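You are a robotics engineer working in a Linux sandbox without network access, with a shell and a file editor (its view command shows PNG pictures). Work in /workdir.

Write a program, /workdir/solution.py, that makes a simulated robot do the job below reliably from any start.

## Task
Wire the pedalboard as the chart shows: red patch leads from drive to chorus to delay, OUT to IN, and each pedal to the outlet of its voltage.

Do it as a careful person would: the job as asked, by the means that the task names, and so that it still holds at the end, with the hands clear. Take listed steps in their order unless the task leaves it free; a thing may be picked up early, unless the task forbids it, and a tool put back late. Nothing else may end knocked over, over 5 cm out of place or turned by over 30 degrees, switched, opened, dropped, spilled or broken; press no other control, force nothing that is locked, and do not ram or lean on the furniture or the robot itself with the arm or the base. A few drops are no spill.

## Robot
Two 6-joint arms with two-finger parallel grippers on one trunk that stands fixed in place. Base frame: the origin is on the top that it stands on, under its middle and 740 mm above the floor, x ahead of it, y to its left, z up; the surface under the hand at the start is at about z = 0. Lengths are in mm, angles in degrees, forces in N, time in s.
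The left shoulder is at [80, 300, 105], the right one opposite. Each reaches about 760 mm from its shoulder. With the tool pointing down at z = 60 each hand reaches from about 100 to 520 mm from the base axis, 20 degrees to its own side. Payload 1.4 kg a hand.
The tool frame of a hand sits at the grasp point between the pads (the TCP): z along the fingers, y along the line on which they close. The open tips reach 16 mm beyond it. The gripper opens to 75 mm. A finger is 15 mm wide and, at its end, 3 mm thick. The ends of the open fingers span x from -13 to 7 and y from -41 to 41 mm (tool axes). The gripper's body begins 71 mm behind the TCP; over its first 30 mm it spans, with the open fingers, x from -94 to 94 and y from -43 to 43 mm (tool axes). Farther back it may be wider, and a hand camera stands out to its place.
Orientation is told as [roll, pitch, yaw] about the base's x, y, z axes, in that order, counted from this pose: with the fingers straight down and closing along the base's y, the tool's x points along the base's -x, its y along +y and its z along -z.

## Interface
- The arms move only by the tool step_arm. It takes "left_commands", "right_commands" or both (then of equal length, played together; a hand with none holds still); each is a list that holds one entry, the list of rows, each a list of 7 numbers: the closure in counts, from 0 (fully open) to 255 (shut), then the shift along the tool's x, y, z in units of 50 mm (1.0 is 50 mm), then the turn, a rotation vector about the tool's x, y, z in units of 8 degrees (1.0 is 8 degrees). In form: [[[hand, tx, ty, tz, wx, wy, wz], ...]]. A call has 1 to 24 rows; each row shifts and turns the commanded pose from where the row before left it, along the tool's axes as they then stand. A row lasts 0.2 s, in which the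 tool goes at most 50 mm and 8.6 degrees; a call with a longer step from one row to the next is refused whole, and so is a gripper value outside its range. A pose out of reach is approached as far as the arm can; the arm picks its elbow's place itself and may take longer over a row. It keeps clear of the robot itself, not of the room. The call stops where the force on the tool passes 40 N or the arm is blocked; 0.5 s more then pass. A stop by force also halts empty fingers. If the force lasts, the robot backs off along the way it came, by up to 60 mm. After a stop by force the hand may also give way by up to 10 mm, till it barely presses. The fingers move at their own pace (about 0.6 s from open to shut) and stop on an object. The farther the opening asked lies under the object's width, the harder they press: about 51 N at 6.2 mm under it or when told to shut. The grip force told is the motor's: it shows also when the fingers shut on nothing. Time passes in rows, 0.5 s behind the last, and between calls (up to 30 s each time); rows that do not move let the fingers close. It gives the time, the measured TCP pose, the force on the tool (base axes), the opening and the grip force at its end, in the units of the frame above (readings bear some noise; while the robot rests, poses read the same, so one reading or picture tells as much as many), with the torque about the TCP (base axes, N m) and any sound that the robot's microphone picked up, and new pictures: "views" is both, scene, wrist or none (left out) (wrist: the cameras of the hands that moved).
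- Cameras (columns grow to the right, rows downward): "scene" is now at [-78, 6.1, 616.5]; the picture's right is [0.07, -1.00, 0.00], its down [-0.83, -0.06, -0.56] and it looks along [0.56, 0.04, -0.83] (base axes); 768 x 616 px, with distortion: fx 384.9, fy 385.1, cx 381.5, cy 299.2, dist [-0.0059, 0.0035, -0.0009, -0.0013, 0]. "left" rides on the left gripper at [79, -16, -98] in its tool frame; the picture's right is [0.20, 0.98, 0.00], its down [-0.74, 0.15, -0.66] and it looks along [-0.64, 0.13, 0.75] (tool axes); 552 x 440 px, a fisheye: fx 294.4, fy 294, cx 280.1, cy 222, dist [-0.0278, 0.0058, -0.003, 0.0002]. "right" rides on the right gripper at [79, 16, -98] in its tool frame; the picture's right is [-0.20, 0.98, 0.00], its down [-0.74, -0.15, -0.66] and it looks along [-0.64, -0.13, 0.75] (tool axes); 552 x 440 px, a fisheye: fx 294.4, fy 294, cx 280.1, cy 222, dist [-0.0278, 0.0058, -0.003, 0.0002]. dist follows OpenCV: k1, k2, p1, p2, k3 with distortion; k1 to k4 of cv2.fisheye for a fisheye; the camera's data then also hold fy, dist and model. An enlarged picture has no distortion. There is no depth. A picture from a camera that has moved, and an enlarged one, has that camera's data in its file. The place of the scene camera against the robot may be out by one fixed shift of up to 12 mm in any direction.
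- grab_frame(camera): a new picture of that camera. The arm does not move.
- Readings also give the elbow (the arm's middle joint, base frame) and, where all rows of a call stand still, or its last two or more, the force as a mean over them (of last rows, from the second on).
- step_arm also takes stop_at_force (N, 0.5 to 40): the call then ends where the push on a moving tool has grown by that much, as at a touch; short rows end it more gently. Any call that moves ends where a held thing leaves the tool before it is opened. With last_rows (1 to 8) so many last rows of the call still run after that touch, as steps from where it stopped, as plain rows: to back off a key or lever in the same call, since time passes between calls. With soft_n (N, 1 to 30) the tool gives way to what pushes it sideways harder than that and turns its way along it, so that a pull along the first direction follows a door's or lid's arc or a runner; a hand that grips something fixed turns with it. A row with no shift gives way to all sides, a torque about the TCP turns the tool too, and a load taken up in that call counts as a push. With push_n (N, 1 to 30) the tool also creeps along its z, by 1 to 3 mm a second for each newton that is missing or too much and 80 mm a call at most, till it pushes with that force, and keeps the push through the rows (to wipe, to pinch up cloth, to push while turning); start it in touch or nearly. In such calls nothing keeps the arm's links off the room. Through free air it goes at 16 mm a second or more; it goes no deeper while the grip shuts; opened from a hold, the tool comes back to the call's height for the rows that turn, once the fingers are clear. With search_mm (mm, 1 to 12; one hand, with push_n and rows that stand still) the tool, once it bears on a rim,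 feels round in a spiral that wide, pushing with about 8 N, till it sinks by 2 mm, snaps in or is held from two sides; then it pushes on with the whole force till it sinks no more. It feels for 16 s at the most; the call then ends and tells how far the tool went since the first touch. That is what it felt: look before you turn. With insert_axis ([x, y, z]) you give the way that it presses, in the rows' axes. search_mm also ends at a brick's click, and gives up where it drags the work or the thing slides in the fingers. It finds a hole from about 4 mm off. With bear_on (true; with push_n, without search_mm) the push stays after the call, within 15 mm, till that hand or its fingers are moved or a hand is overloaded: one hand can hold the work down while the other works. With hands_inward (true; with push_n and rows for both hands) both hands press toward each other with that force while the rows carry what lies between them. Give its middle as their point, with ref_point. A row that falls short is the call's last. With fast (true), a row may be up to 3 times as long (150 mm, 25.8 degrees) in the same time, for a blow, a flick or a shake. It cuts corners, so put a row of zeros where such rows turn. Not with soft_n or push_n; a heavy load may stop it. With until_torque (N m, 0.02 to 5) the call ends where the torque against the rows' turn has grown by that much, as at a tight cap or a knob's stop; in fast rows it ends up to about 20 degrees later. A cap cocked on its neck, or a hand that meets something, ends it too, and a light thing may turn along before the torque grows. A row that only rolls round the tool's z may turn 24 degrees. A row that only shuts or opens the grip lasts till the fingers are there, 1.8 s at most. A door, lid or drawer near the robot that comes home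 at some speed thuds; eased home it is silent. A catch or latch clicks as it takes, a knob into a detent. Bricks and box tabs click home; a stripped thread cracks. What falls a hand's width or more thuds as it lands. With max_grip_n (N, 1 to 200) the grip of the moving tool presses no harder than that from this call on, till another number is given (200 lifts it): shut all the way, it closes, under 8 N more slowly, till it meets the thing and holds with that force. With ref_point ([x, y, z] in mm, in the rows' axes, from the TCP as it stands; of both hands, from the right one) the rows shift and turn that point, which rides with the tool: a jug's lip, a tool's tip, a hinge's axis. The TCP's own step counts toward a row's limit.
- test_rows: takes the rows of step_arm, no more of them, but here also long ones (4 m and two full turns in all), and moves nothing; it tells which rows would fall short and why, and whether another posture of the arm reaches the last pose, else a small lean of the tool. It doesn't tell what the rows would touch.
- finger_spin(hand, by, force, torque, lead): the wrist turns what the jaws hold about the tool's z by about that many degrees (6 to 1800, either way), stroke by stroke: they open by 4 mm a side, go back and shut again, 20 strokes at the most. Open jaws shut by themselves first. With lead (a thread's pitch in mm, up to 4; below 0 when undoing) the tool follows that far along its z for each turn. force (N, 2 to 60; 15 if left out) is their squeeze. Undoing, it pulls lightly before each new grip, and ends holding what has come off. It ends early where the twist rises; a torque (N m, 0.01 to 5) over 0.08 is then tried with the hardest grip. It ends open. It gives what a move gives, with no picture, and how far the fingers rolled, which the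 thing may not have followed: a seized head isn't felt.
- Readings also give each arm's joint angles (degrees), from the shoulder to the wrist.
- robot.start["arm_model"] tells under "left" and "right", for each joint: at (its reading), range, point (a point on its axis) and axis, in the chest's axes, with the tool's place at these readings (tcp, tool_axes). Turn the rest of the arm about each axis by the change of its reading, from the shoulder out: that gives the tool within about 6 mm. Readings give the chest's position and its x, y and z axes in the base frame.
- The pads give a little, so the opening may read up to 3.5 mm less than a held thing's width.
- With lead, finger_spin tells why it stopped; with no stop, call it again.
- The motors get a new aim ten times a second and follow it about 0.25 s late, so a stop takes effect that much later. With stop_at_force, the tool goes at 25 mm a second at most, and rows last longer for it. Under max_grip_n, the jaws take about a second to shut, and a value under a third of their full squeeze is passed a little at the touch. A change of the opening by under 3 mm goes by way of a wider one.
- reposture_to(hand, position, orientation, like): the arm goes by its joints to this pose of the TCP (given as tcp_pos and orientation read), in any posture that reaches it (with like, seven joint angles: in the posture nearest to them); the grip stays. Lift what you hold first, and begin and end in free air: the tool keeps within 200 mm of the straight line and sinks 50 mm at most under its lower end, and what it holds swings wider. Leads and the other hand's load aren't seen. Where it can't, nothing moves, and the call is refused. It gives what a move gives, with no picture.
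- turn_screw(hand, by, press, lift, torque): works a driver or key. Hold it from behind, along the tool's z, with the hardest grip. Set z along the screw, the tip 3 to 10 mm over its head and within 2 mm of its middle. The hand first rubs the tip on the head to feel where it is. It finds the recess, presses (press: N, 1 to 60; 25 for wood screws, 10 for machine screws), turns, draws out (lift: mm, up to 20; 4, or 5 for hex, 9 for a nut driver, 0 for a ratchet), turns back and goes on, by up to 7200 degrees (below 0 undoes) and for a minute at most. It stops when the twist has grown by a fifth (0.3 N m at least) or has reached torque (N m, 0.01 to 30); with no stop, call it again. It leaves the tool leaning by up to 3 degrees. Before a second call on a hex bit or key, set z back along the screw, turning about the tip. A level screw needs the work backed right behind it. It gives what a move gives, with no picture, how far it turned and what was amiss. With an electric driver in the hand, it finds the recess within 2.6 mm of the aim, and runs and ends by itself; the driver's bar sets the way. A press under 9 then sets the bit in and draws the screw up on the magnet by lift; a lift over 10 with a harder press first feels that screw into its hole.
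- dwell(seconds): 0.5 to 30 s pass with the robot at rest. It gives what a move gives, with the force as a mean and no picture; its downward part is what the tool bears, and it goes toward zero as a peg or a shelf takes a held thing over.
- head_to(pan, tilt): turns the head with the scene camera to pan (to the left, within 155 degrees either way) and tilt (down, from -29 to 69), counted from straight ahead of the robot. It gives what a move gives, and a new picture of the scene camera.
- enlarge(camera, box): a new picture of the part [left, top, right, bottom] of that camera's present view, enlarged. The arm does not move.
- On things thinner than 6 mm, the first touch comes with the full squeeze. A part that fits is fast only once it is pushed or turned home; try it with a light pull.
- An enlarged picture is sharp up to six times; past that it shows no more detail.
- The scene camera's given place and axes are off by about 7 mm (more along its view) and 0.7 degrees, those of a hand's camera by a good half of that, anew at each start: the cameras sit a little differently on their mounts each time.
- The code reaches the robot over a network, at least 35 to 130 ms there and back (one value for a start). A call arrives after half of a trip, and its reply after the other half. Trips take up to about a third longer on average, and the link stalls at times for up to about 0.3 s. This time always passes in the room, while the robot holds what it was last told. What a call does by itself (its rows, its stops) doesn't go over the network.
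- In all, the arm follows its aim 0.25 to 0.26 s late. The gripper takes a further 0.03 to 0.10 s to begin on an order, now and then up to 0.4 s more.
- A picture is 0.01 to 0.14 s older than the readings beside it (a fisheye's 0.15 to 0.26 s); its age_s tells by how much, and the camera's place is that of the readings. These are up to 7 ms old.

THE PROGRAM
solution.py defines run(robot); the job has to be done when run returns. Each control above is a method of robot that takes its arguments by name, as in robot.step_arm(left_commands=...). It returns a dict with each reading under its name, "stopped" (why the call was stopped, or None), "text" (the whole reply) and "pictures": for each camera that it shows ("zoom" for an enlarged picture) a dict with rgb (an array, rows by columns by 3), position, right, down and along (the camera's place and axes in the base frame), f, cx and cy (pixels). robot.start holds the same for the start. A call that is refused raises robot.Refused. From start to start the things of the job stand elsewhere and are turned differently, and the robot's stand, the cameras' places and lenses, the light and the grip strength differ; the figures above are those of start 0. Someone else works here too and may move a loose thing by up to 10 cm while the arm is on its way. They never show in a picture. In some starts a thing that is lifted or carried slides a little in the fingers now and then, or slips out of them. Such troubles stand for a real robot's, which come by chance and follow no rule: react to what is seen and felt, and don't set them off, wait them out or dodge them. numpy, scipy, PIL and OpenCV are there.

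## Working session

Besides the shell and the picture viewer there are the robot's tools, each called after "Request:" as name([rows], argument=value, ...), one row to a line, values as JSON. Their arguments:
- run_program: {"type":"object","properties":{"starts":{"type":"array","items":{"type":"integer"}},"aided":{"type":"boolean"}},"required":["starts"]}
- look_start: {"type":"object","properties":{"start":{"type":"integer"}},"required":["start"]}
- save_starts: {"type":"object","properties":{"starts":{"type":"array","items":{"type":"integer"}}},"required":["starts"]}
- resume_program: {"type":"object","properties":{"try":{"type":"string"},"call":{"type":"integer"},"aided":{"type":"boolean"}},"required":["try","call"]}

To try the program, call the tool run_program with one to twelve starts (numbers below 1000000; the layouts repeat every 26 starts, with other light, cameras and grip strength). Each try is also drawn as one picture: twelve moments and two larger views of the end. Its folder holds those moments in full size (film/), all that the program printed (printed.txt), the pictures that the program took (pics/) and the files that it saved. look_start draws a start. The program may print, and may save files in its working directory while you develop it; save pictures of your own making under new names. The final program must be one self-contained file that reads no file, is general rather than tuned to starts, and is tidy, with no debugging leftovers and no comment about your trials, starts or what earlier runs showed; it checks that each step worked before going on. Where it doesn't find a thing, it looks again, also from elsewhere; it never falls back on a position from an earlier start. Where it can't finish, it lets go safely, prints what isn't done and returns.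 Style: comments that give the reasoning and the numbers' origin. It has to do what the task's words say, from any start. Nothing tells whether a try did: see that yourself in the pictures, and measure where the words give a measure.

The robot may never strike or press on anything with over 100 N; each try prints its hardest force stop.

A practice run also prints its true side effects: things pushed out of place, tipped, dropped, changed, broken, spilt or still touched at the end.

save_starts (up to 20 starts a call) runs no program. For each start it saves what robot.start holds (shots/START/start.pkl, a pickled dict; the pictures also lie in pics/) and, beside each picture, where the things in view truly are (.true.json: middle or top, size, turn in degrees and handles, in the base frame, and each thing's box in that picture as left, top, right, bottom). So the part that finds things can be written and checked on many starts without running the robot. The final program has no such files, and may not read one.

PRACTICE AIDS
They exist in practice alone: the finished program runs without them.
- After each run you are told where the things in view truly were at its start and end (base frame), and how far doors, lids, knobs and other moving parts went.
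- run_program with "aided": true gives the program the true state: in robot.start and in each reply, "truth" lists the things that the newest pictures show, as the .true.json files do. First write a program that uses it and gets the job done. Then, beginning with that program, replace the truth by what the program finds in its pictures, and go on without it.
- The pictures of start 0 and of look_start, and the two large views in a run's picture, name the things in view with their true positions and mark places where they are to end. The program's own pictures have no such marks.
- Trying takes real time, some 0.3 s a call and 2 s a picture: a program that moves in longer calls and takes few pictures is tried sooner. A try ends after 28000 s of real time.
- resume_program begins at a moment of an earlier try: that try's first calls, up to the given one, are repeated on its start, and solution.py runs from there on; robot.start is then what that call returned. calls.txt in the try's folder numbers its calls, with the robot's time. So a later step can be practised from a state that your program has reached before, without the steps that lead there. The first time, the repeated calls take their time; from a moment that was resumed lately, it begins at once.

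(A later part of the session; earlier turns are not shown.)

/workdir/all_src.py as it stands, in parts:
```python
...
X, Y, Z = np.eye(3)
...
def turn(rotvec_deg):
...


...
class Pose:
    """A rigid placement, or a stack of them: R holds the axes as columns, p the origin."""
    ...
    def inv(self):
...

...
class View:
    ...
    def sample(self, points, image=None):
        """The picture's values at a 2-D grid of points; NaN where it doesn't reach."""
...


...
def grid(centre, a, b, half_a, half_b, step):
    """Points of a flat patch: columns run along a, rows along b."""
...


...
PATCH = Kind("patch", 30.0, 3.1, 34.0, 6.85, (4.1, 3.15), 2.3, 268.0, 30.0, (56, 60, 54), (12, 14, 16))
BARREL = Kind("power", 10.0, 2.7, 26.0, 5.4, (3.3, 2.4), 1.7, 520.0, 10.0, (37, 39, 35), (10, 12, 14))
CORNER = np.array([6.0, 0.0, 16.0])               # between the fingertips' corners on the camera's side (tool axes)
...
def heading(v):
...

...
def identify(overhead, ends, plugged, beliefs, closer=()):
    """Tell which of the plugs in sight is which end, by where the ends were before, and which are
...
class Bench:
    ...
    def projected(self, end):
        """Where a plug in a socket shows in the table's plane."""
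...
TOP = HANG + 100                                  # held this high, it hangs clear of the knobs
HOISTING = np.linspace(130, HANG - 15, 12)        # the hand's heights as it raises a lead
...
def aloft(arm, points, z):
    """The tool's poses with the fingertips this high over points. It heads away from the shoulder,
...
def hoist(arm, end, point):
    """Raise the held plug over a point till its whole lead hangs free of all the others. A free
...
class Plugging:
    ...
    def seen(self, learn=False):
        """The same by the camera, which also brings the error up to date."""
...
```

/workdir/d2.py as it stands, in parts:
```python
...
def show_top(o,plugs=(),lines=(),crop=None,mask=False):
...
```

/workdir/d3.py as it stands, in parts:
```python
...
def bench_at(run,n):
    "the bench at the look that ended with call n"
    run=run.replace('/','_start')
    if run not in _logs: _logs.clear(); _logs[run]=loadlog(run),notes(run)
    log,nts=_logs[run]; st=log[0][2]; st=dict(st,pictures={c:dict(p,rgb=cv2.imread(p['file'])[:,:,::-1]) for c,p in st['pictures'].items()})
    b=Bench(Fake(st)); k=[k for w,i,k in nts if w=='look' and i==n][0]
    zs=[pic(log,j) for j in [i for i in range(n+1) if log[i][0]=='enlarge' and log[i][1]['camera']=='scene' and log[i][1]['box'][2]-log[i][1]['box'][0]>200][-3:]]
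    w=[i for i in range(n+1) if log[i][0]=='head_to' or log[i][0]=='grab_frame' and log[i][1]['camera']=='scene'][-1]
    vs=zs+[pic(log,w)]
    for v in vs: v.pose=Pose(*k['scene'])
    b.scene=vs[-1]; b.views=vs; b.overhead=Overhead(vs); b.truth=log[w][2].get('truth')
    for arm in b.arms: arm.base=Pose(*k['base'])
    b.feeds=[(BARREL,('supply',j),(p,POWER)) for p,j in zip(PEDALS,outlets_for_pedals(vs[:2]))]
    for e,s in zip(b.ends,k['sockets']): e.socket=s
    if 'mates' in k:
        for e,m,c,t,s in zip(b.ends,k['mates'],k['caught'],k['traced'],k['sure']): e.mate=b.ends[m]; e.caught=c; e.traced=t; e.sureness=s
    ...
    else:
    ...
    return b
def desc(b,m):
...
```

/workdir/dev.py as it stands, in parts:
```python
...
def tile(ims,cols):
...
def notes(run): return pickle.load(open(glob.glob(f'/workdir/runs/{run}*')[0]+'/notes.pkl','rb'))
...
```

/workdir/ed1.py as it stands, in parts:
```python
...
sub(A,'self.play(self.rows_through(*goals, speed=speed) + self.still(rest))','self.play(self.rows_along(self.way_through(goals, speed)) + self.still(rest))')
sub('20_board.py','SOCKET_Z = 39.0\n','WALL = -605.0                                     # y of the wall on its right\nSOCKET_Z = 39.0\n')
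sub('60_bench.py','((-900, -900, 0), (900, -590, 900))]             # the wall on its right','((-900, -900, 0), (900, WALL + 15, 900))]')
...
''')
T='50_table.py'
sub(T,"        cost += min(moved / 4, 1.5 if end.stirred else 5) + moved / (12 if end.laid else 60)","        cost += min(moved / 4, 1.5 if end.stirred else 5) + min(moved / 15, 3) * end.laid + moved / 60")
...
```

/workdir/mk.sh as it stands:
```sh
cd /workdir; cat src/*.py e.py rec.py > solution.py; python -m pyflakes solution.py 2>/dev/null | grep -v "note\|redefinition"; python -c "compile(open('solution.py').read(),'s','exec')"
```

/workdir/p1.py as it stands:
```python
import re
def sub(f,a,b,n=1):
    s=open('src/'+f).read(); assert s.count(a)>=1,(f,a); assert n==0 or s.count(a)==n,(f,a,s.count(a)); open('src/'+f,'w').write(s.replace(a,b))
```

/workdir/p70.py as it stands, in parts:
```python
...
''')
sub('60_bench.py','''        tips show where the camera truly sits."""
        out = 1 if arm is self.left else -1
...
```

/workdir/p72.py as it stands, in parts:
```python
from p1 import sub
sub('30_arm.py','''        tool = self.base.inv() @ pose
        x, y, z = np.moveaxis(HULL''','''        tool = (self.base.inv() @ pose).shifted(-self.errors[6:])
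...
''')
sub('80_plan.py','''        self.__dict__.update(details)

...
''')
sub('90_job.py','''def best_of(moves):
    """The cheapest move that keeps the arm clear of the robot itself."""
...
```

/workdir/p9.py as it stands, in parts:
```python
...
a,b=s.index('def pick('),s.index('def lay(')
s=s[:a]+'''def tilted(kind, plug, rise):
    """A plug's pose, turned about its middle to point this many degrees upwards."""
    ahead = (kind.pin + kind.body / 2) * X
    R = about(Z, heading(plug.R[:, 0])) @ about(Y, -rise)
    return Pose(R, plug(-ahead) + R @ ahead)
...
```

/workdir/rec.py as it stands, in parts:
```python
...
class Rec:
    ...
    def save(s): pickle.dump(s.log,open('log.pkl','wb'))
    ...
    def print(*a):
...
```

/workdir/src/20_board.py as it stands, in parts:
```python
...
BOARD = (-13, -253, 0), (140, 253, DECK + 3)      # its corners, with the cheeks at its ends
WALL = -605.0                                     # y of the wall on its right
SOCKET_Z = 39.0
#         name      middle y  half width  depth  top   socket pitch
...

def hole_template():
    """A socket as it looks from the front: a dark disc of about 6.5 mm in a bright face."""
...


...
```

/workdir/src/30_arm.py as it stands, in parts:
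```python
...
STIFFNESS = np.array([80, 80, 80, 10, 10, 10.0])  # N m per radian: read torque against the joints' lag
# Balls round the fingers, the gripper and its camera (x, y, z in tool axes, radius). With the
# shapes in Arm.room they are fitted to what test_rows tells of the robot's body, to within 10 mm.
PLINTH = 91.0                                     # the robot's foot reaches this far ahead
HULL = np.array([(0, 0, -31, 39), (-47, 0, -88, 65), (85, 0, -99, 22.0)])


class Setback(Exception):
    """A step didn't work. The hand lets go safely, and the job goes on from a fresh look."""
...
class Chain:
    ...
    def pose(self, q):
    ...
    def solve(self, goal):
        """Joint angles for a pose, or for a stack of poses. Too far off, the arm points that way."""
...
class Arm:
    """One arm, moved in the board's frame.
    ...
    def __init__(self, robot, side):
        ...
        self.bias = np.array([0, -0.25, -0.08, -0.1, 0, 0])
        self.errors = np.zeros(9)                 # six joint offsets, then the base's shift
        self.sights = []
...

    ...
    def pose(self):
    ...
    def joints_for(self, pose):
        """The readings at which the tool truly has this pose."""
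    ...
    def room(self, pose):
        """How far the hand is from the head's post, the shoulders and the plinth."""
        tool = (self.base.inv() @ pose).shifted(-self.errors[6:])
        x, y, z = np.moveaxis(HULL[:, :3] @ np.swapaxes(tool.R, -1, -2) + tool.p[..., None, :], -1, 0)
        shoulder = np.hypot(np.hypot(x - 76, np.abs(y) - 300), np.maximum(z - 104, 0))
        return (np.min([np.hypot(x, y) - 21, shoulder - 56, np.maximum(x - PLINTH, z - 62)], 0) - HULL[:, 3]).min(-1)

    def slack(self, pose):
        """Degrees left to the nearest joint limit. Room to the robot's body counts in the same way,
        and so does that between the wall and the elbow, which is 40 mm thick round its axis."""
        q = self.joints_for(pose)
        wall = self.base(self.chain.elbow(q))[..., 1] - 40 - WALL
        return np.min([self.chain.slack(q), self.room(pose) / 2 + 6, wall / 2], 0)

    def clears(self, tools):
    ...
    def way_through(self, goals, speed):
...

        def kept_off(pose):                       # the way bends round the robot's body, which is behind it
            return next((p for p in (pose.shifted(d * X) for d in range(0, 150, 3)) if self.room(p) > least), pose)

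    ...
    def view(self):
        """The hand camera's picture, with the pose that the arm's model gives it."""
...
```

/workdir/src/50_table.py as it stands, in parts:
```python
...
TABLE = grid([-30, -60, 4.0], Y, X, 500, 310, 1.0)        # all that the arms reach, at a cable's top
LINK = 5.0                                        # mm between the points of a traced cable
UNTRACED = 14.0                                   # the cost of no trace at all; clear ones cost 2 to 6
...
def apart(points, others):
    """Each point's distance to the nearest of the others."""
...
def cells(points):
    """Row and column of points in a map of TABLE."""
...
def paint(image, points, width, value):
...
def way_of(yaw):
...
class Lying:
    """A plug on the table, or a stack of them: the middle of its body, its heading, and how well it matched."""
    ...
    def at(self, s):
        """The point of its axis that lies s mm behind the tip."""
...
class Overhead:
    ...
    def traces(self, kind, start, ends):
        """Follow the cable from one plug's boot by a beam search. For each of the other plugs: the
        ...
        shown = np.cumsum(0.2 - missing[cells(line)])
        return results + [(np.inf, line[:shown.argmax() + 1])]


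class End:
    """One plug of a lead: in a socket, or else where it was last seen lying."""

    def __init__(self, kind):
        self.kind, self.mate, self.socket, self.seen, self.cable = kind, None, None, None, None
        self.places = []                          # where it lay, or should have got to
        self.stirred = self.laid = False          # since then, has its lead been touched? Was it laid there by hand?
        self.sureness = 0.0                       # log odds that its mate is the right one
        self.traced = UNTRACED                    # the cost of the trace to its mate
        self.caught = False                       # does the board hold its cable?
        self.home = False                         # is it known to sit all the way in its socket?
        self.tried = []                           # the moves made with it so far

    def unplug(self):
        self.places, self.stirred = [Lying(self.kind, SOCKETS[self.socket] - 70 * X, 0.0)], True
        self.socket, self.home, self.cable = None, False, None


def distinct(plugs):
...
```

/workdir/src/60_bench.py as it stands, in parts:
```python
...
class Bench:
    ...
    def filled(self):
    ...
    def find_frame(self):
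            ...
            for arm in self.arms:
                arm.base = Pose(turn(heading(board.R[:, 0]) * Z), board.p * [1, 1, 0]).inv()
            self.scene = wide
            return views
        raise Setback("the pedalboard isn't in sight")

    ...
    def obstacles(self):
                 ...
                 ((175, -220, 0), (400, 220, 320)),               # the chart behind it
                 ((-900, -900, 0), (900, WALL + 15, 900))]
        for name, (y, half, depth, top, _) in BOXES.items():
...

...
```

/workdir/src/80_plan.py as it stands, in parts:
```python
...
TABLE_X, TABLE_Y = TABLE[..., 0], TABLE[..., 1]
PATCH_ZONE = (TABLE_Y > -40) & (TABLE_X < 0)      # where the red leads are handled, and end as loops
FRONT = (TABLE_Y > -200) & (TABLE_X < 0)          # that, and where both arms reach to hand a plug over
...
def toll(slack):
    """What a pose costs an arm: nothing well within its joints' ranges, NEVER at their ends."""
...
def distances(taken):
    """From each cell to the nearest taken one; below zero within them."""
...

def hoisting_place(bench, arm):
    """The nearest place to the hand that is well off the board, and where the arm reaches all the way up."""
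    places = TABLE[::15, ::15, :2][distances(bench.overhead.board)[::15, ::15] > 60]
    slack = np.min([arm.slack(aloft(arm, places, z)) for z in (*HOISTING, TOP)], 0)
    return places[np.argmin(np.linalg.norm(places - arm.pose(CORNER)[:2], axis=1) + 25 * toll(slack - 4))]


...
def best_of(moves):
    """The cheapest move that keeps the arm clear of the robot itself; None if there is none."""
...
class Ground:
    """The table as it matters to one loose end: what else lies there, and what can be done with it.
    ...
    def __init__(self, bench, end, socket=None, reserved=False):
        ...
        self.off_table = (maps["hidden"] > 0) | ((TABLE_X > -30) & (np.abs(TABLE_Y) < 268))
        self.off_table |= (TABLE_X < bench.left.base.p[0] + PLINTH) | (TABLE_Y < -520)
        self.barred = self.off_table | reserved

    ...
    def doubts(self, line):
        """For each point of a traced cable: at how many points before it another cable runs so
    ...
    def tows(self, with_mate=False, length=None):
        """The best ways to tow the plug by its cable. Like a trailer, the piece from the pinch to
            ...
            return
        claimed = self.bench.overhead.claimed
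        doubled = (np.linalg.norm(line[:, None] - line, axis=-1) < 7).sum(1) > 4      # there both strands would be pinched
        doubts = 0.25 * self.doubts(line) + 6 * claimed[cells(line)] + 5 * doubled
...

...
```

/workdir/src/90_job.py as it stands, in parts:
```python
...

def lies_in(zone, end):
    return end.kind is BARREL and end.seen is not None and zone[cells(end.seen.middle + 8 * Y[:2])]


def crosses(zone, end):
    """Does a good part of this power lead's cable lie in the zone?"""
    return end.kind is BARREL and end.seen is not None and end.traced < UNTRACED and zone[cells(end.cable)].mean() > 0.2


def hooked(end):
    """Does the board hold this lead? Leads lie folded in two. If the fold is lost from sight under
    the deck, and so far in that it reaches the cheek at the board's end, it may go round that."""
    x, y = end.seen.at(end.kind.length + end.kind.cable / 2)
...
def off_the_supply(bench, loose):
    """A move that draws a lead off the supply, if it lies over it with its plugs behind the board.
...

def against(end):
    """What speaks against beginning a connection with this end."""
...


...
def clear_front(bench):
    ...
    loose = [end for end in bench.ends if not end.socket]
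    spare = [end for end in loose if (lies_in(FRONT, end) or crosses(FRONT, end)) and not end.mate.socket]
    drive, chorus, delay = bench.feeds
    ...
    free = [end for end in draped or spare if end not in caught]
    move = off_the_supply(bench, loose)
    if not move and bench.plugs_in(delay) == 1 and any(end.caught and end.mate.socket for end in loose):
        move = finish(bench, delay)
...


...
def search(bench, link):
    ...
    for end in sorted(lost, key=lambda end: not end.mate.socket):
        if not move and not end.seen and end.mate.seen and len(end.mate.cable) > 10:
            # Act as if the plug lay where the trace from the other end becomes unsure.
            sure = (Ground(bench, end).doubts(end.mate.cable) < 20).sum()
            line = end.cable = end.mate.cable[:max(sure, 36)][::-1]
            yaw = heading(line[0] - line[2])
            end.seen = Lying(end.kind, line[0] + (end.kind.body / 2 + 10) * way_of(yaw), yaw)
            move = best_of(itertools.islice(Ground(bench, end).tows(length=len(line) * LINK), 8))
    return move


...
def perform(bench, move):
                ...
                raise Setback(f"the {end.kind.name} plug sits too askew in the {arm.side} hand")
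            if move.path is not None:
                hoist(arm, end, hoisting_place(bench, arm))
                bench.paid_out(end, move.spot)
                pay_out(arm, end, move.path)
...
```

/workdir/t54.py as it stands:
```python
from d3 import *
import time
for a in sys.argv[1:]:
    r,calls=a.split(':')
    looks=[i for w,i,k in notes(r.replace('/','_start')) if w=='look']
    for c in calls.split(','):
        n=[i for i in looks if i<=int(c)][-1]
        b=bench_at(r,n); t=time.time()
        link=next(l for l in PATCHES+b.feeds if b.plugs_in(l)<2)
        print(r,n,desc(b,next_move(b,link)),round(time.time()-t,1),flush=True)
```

View /workdir/v/a.png

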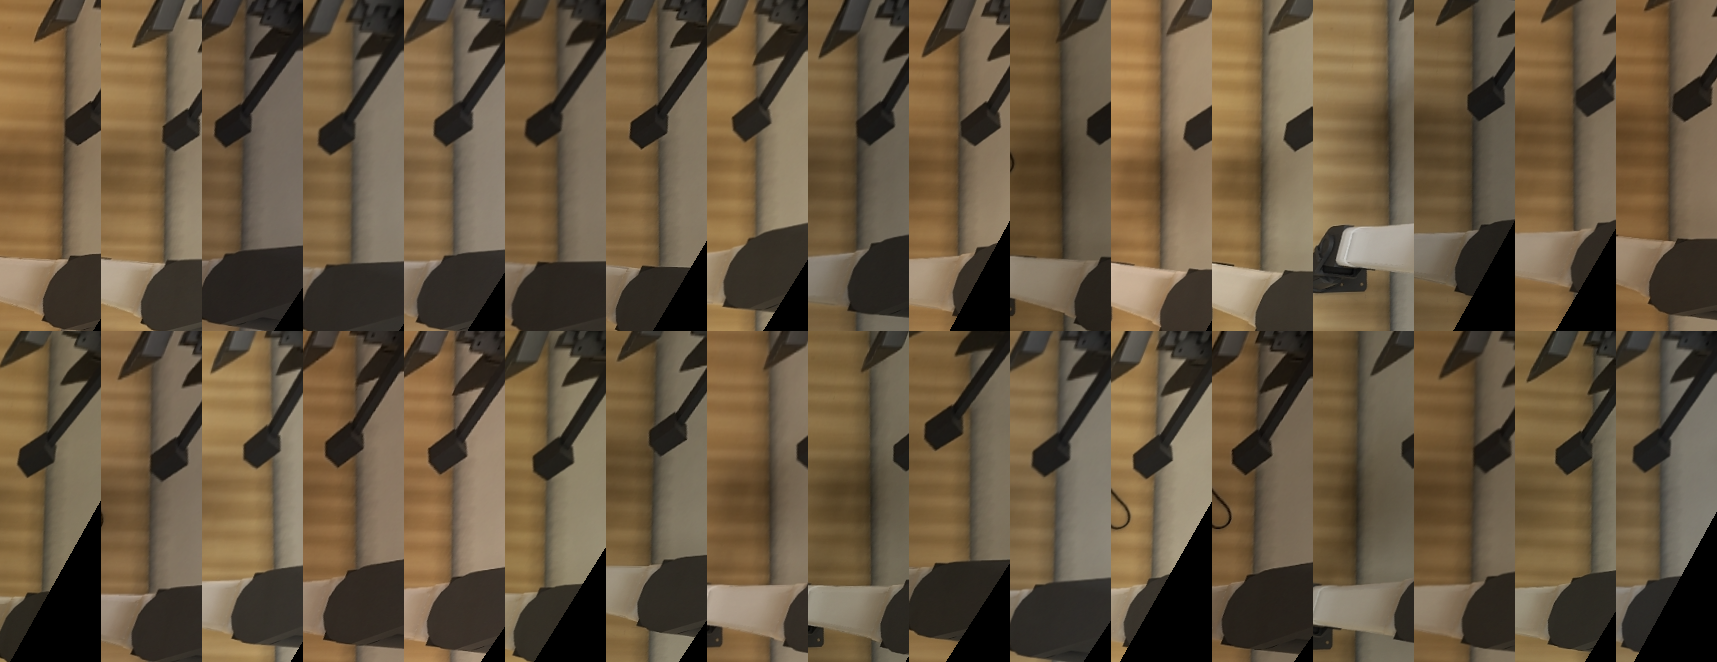

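```bash
cd /workdir && cat > p73.py <<'EOF'
from p1 import sub
sub('20_board.py','''WALL = -605.0                                     # y of the wall on its right
''','')
sub('20_board.py','''def hole_template():''','''def find_wall(view):
    """The y at which the table's hue ends on the right, along a line of 650 mm; far off if it doesn't."""
    strip = grid([-60, -620, 0], Y, X, 200, 325, 2.0)
    rgb = cv2.GaussianBlur(view.sample(strip), (0, 0), 1) + 4
    warmth = np.log(rgb[..., 0] / rgb[..., 2])
    step = np.abs(np.ma.median(np.ma.masked_invalid(warmth[:, 4:] - warmth[:, :-4]), 0)).filled(0)
    return strip[0, step.argmax() + 2, 1] if step.max() > 0.15 else -900.0


def hole_template():''')
sub('30_arm.py','''        self.errors = np.zeros(9)  ''','''        self.wall = -900.0                        # y of the wall on the right
        self.errors = np.zeros(9)  ''')
sub('30_arm.py','''        """How far the hand is from the head's post, the shoulders and the plinth."""
''','''        """How far the hand is from the head's post, the shoulders and the plinth, and the elbow from the wall."""
''')
sub('30_arm.py','''        return (np.min([np.hypot(x, y) - 21, shoulder - 56, np.maximum(x - PLINTH, z - 62)], 0) - HULL[:, 3]).min(-1)
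''','''        body = np.min([np.hypot(x, y) - 21, shoulder - 56, np.maximum(x - PLINTH, z - 62)], 0) - HULL[:, 3]
        elbow = self.base(self.chain.elbow(self.chain.solve(tool)) + self.errors[6:])
        return np.minimum(body.min(-1), elbow[..., 1] - ELBOW - self.wall)
''')
sub('30_arm.py','''        """Degrees left to the nearest joint limit. Room to the robot's body counts in the same way,
        and so does that between the wall and the elbow, which is 40 mm thick round its axis."""
        q = self.joints_for(pose)
        wall = self.base(self.chain.elbow(q))[..., 1] - 40 - WALL
        return np.min([self.chain.slack(q), self.room(pose) / 2 + 6, wall / 2], 0)
''','''        """Degrees left to the nearest joint limit; a want of room counts in the same way."""
        return np.minimum(self.chain.slack(self.joints_for(pose)), self.room(pose) / 2 + 6)
''')
sub('30_arm.py','''# Balls round the fingers, the gripper and its camera (x, y, z in tool axes, radius). With the
# shapes in Arm.room they are fitted to what test_rows tells of the robot's body, to within 10 mm.
PLINTH = 91.0                                     # the robot's foot reaches this far ahead
''','''PLINTH = 91.0                                     # the robot's foot reaches this far ahead
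ELBOW = 78.0                                      # the forearm stands out 60 mm from the elbow's middle; and a margin
# Balls round the fingers, the gripper and its camera (x, y, z in tool axes, radius). With the
# shapes in Arm.room they are fitted to what test_rows tells of the robot's body, to within 10 mm.
''')
sub('30_arm.py',"# the way bends round the robot's body, which is behind it","# the way bends forwards, where there is more room")
sub('60_bench.py','''                arm.base = Pose(turn(heading(board.R[:, 0]) * Z), board.p * [1, 1, 0]).inv()
''','''                arm.base = Pose(turn(heading(board.R[:, 0]) * Z), board.p * [1, 1, 0]).inv()
                arm.wall = find_wall(wide)
''')
sub('60_bench.py','((-900, -900, 0), (900, WALL + 15, 900))]','((-900, -1000, 0), (900, self.right.wall + 10, 900))]')
sub('80_plan.py','(TABLE_Y < -520)','(TABLE_Y < max(bench.right.wall + 80, -520))')

# hoist over the crossings
sub('80_plan.py','''def hoisting_place(bench, arm):
    """The nearest place to the hand that is well off the board, and where the arm reaches all the way up."""
    places = TABLE[::15, ::15, :2][distances(bench.overhead.board)[::15, ::15] > 60]
    slack = np.min([arm.slack(aloft(arm, places, z)) for z in (*HOISTING, TOP)], 0)
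    return places[np.argmin(np.linalg.norm(places - arm.pose(CORNER)[:2], axis=1) + 25 * toll(slack - 4))]
''','''def crossings(bench, end):
    """The points of this lead's cable where other loose leads of its kind cross it."""
    others = [other.cable for other in bench.ends
              if other.kind is end.kind and other.seen and not other.socket and other not in (end, end.mate)]
    return end.cable[apart(end.cable, np.concatenate(others)) < LINK] if others else []


def hoisting_place(bench, arm, near=()):
    """A place well off the board where the arm reaches all the way up, near some points or else near the hand."""
    places = TABLE[::15, ::15, :2][distances(bench.overhead.board)[::15, ::15] > (90 if len(near) else 60)]
    slack = np.min([arm.slack(aloft(arm, places, z)) for z in (*HOISTING, TOP)], 0)
    wanted = np.mean(near, 0) if len(near) else arm.pose(CORNER)[:2]
    return places[np.argmin(np.linalg.norm(places - wanted, axis=1) + 25 * toll(slack - 4))]
''')
sub('90_job.py','''            if move.path is not None:
                hoist(arm, end, hoisting_place(bench, arm))
''','''            if move.path is not None:             # leads that lie across it get dragged towards where it rises
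                hoist(arm, end, hoisting_place(bench, arm, crossings(bench, end) if move.what == "hoist" else ()))
''')

# a carried lead is hoisted at once; lost leads are drawn out
sub('90_job.py','''def lies_in(zone, end):
    return end.kind is BARREL and end.seen is not None and zone[cells(end.seen.middle + 8 * Y[:2])]


def crosses(zone, end):
    """Does a good part of this power lead's cable lie in the zone?"""
    return end.kind is BARREL and end.seen is not None and end.traced < UNTRACED and zone[cells(end.cable)].mean() > 0.2
''','''def lies_in(zone, end):
    return end.kind is BARREL and end.seen is not None and zone[cells(end.seen.middle + 8 * Y[:2])]


def in_the_way(end):
    """Does this power lead lie in front of the pedals, with its plug or a good part of its cable?
    Or has it been carried across others, which would now take it along wherever they go?"""
    if end.kind is not BARREL or not end.seen:
        return False
    across = end.traced < UNTRACED and FRONT[cells(end.cable)].mean() > 0.2
    return lies_in(FRONT, end) or across or "carry" in end.tried + end.mate.tried
''')
sub('90_job.py','if (lies_in(FRONT, end) or crosses(FRONT, end)) and not end.mate.socket]','if in_the_way(end) and not end.mate.socket]')
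sub('90_job.py','''    move = off_the_supply(bench, loose)
''','''    lost = [end for end in loose if end.kind is BARREL and not (end.seen or end.mate.seen)]
    move = off_the_supply(bench, loose)
    if not move and lost and (lost[0].tried + lost[0].mate.tried).count("tow") < 2:
        move = draw_out(bench, lost[0])
''')
sub('90_job.py','''def against(end):''','''def draw_out(bench, end):
    """A move that tows a lead's cable, to draw a plug that isn't in sight out of its hiding place."""
    known = [other for other in bench.ends if other.kind is end.kind and other.seen]
    line = end.mate.cable if end.mate.seen else bench.overhead.stray_cable(end.kind, known)
    if len(line) <= 10:
        return None
    # Act as if the plug lay where the trace becomes unsure.
    sure = (Ground(bench, end).doubts(line) < 20).sum()
    line = end.cable = line[:max(sure, 36)][::-1]
    yaw = heading(line[0] - line[2])
    end.seen = Lying(end.kind, line[0] + (end.kind.body / 2 + 10) * way_of(yaw), yaw)
    move = best_of(itertools.islice(Ground(bench, end).tows(length=len(line) * LINK), 8))
    if not move:
        end.seen = end.cable = None
    return move


def against(end):''')
sub('90_job.py','''        if not move and not end.seen and end.mate.seen and len(end.mate.cable) > 10:
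            # Act as if the plug lay where the trace from the other end becomes unsure.
            sure = (Ground(bench, end).doubts(end.mate.cable) < 20).sum()
            line = end.cable = end.mate.cable[:max(sure, 36)][::-1]
            yaw = heading(line[0] - line[2])
            end.seen = Lying(end.kind, line[0] + (end.kind.body / 2 + 10) * way_of(yaw), yaw)
            move = best_of(itertools.islice(Ground(bench, end).tows(length=len(line) * LINK), 8))
''','''        if not move and not end.seen:
            move = draw_out(bench, end)
''')
sub('50_table.py','''        return results + [(np.inf, line[:shown.argmax() + 1])]
''','''        return results + [(np.inf, line[:shown.argmax() + 1])]

    def stray_cable(self, kind, known):
        """A line along the largest piece of cable that leads to none of the known ends; it starts
        where that lies most in the open, and goes the way that it shows for longer."""
        taken = ((self.claimed > 0) | (self.maps["hidden"] > 0)).astype(np.uint8)
        for end in known:
            paint(taken, np.r_[[end.seen.at(0)], end.cable], 4, 1)
        clear = cv2.distanceTransform(1 - taken, cv2.DIST_L2, 3)
        cable = (self.maps["red" if kind is PATCH else "solid"] > 0.5) & (clear > 6)
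        parts = cv2.connectedComponents(cable.astype(np.uint8))[1]
        sizes = np.bincount(parts[cable], minlength=1)
        if sizes.max() < 100 * kind.cable_radius:         # a piece under 50 mm
            return []
        piece = parts == sizes.argmax()
        points = TABLE[piece][:, :2]
        near = points[np.linalg.norm(points - points[clear[piece].argmax()], axis=1) < 8]
        along = heading(np.linalg.eigh(np.cov(near.T))[1][:, 1])
        starts = [Lying(kind, near.mean(0) + (kind.body / 2 + 10) * way_of(yaw), yaw) for yaw in (along, along + 180)]
        return max((self.traces(kind, start, [])[0][1] for start in starts), key=len)
''')
EOF
PYTHONPATH=. python p73.py && python - <<'EOF'
s=open('d3.py').read()
s=s.replace("    for arm in b.arms: arm.base=Pose(*k['base'])\n","    for arm in b.arms: arm.base=Pose(*k['base']); arm.wall=find_wall(vs[-1])\n")
open('d3.py','w').write(s)
EOF
cat > t69.py <<'EOF'
from d3 import *
out=[]
for d in sorted(glob.glob('runs/03[3-5]_*'),key=lambda d:int(d.split('start')[1])%26):
    r=d[5:]; log=loadlog(r); nts=notes(r); looks=[(i,k) for w,i,k in nts if w=='look']
    i,k=looks[0]; w=[j for j in range(i+1) if log[j][0]=='head_to'][-1]
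    v=pic(log,w); v.pose=Pose(*k['scene'])
    strip = grid([-60, -620, 0], Y, X, 200, 325, 2.0)
    rgb = cv2.GaussianBlur(v.sample(strip), (0, 0), 1) + 4
    warmth = np.log(rgb[..., 0] / rgb[..., 2])
    step = np.abs(np.ma.median(np.ma.masked_invalid(warmth[:, 4:] - warmth[:, :-4]), 0)).filled(0)
    far=np.abs(np.arange(len(step))-step.argmax())>8
    out.append((int(r[9:])%26,float(find_wall(v)),round(float(step.max()),2),round(float(step[far].max()),2)))
print(out)
EOF
python t69.py; python t54.py 035/265:105,167,545 035/230:119,175 035/243:180,222
```

```text
[(0, -628.0, 0.22, 0.01), (0, -628.0, 0.23, 0.01), (1, -582.0, 0.2, 0.01), (2, -596.0, 0.26, 0.01), (2, -598.0, 0.24, 0.01), (3, -604.0, 0.25, 0.01), (3, -604.0, 0.27, 0.01), (4, -598.0, 0.26, 0.01), (5, -598.0, 0.25, 0.01), (5, -598.0, 0.3, 0.01), (6, -602.0, 0.26, 0.01), (7, -598.0, 0.28, 0.01), (7, -598.0, 0.28, 0.01), (8, -650.0, 0.29, 0.01), (9, -616.0, 0.3, 0.01), (9, -616.0, 0.3, 0.01), (10, -604.0, 0.3, 0.01), (11, -900.0, 0.15, 0.01), (12, -598.0, 0.21, 0.01), (13, -640.0, 0.23, 0.01), (14, -604.0, 0.27, 0.01), (15, -598.0, 0.22, 0.01), (16, -582.0, 0.25, 0.01), (17, -594.0, 0.19, 0.01), (18, -624.0, 0.29, 0.01), (18, -624.0, 0.29, 0.01), (19, -622.0, 0.28, 0.01), (20, -592.0, 0.17, 0.01), (21, -586.0, 0.16, 0.01), (21, -586.0, 0.16, 0.01), (22, -586.0, 0.3, 0.01), (23, -618.0, 0.2, 0.01), (24, -654.0, 0.24, 0.01), (25, -586.0, 0.32, 0.02)]
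035/265 105 ('tow', 6, [-17.0, -132.0], -47, 'l', 9.4, None, ([-117.0, 17.0], -54), ([-86.0, -43.0], [-176.0, 113.0])) 0.5
035/265 167 ('tow', 6, [0.0, -144.0], 11, 'l', 7.9, None, ([-92.0, -80.0], -23), ([-163.0, -103.0], [-203.0, 46.0])) 0.5
035/265 545 None 0.0
035/230 119 ('hoist', 6, [-94.0, 53.0], 109, 'r', 7.8, ('supply', 2), ([95.0, -446.0], -11), '') 0.4
035/230 175 ('hoist', 6, [-87.0, -31.0], 56, 'r', 3.4, ('supply', 2), ([95.0, -446.0], -11), '') 1.0
035/243 180 ('carry', 6, [-84.0, -299.0], -67, 'r', 10.5, None, ([-70.0, -440.0], -100), '') 1.6
035/243 222 ('hoist', 6, [-70.0, -434.0], -63, 'r', 1.6, ('supply', 1), ([82.0, -462.0], -26), '') 0.8
```

```bash
cd /workdir && cat > p74.py <<'EOF'
from p1 import sub
sub('20_board.py','if step.max() > 0.15 else','if step.max() > 0.06 else')
sub('90_job.py','move = best_of(itertools.islice(Ground(bench, end).tows(length=len(line) * LINK), 8))','''ground = Ground(bench, end, None, PATCH_ZONE * (end.kind is BARREL))
    move = best_of(itertools.islice(ground.tows(length=len(line) * LINK), 8))''')
sub('80_plan.py','''        claimed = self.bench.overhead.claimed
''','''        claimed = np.maximum(self.bench.overhead.claimed, self.bench.overhead.maps["red"] * (kind is BARREL))
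''')
EOF
PYTHONPATH=. python p74.py; cat > t70.py <<'EOF'
from d3 import *
ims=[]
for r,n in (('035/265',105),('035/265',167),('035/265',545)):
    b=bench_at(r,n)
    es=[e for e in b.ends if e.kind is BARREL]
    if n==545: identify(b.overhead,es,{e:b.projected(e) for e in es if e.socket},b.beliefs[BARREL])
    e=[e for e in es if not e.socket and not e.seen][0]
    m=draw_out(b,e); print(desc(b,m))
    im=show_top(b.overhead,[e.seen,m.spot] if m else [],[e.cable]+([np.linspace(m.tools[0](CORNER)[:2],m.tools[-1](CORNER)[:2],20)] if m else []))
    ims.append(im[150:620,200:900])
save(tile(ims,2))
EOF
python t70.py
```

```text
('tow', 6, [-17.0, -132.0], -47, 'l', 12.5, None, ([-90.0, -71.0], -33), ([-140.0, 2.0], [-241.0, 29.0]))
('tow', 6, [0.0, -144.0], 11, 'l', 7.9, None, ([-92.0, -80.0], -23), ([-163.0, -103.0], [-203.0, 46.0]))
None
```

View /workdir/v/a.png

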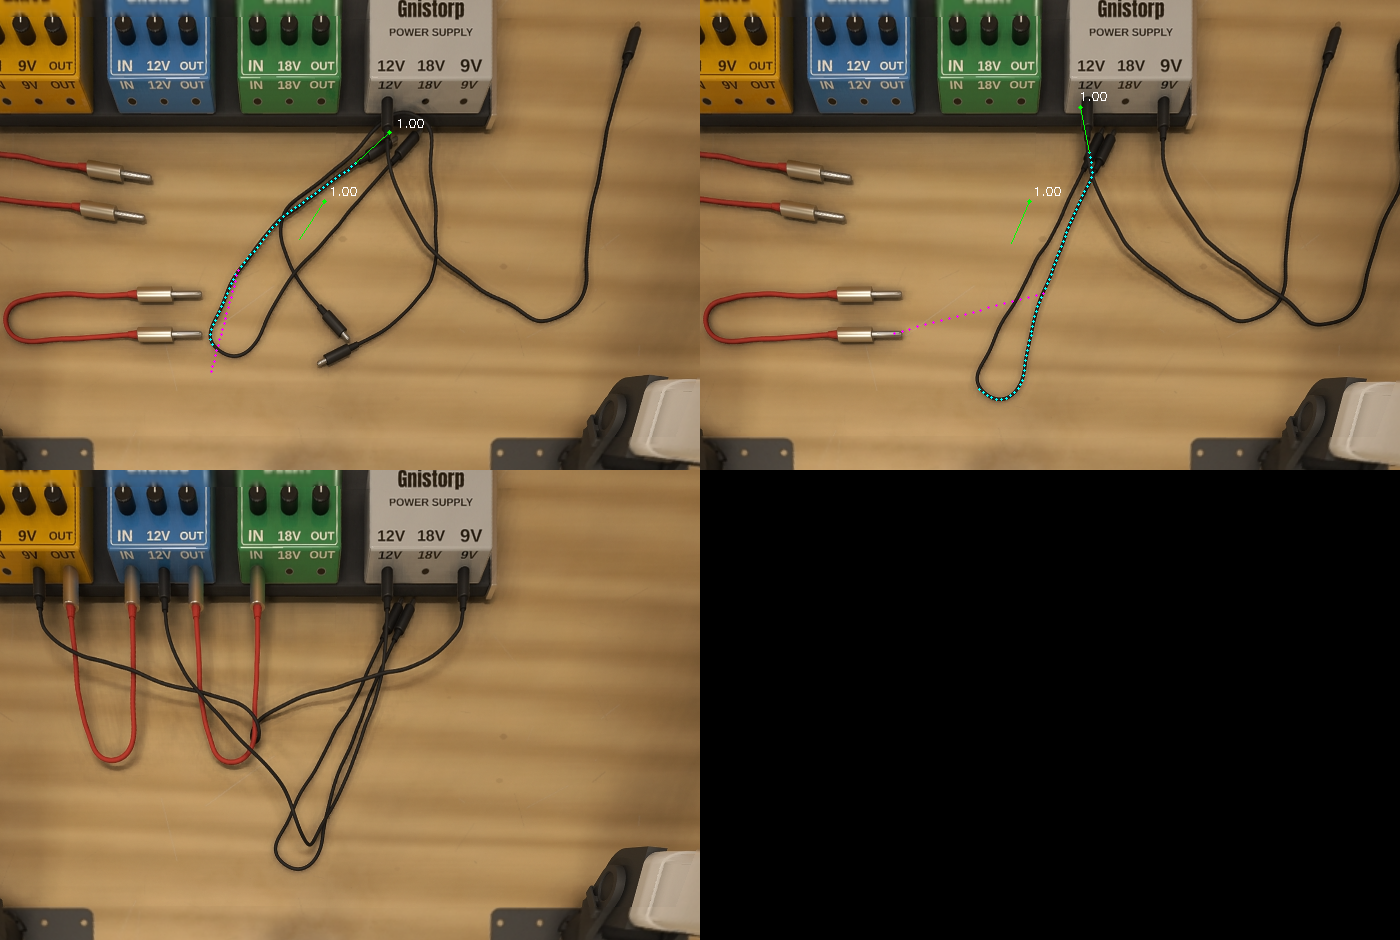

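```bash
cd /workdir && cat > t71.py <<'EOF'
from d3 import *
b=bench_at('035/265',545)
es=[e for e in b.ends if e.kind is BARREL]
identify(b.overhead,es,{e:b.projected(e) for e in es if e.socket},b.beliefs[BARREL])
print([(e.socket,bool(e.seen)) for e in es])
l=b.overhead.stray_cable(BARREL,[e for e in es if e.seen]); print(len(l))
im=show_top(b.overhead,[],[l]); im[(b.overhead.claimed>0)[::-1,::-1]]=(255,255,0)
save(im[150:620,200:900])
EOF
python t71.py
```

```text
[(('supply', 2), True), (('drive', 1), False), (None, False), (None, True), (('supply', 0), True), (('chorus', 1), False)]
63
```

View /workdir/v/a.png

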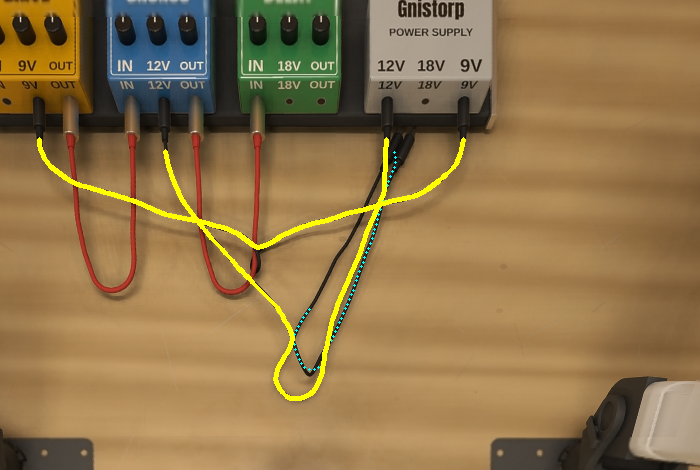

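```bash
cd /workdir && cat > p75.py <<'EOF'
from p1 import sub
sub('90_job.py','''    known = [other for other in bench.ends if other.kind is end.kind and other.seen]
    line = end.mate.cable if end.mate.seen else bench.overhead.stray_cable(end.kind, known)
    if len(line) <= 10:
        return None
''','''    known = [e for e in bench.ends if e.kind is end.kind and e.seen and not (e.socket and e.mate.socket)]
    traced = end.mate.seen and len(end.mate.cable) > 10
    line = end.mate.cable if traced else bench.overhead.stray_cable(end.kind, known)
    if len(line) <= 10:
        return None
''')
sub('80_plan.py','''        claimed = np.maximum(self.bench.overhead.claimed, self.bench.overhead.maps["red"] * (kind is BARREL))
''','''        claimed = self.bench.overhead.claimed.copy()
        for other in self.bench.ends:             # loose leads of the other kind are to be left alone as well
            if other.kind is not kind and other.seen and not other.socket:
                paint(claimed, np.r_[[other.seen.at(0)], other.cable], 20, 1)
''')
EOF
PYTHONPATH=. python p75.py; python t70.py; python t54.py 035/242:125,145 035/267:303 035/262:380; sh mk.sh
```

```text
('tow', 6, [-17.0, -132.0], -47, 'l', 12.5, None, ([-90.0, -71.0], -33), ([-140.0, 2.0], [-241.0, 29.0]))
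('tow', 6, [0.0, -144.0], 11, 'l', 7.9, None, ([-92.0, -78.0], -25), ([-153.0, -107.0], [-194.0, 42.0]))
('tow', 6, [-110.0, -131.0], -21, 'l', 16.3, None, ([-202.0, -150.0], 25), ([-150.0, -116.0], [-241.0, -168.0]))
035/242 118 ('tow', 5, [-231.0, -116.0], 147, 'l', 9.4, None, ([-155.0, -91.0], 217), ([-195.0, -140.0], [-121.0, -65.0])) 1.3
035/242 138 ('tow', 4, [-176.0, -151.0], 96, 'r', 10.7, None, ([-76.0, -292.0], 130), ([-167.0, -203.0], [-39.0, -331.0])) 1.3
035/267 296 ('tow', 0, [-101.0, 87.0], -67, 'l', 10.2, None, ([-114.0, 114.0], -64), ([-125.0, 139.0], [-140.0, 165.0])) 0.5
035/262 379 ('tow', 6, [68.0, -555.0], -42, 'r', 13.7, None, ([-21.0, -460.0], -40), ([-1.0, -479.0], [-93.0, -387.0])) 0.9
```

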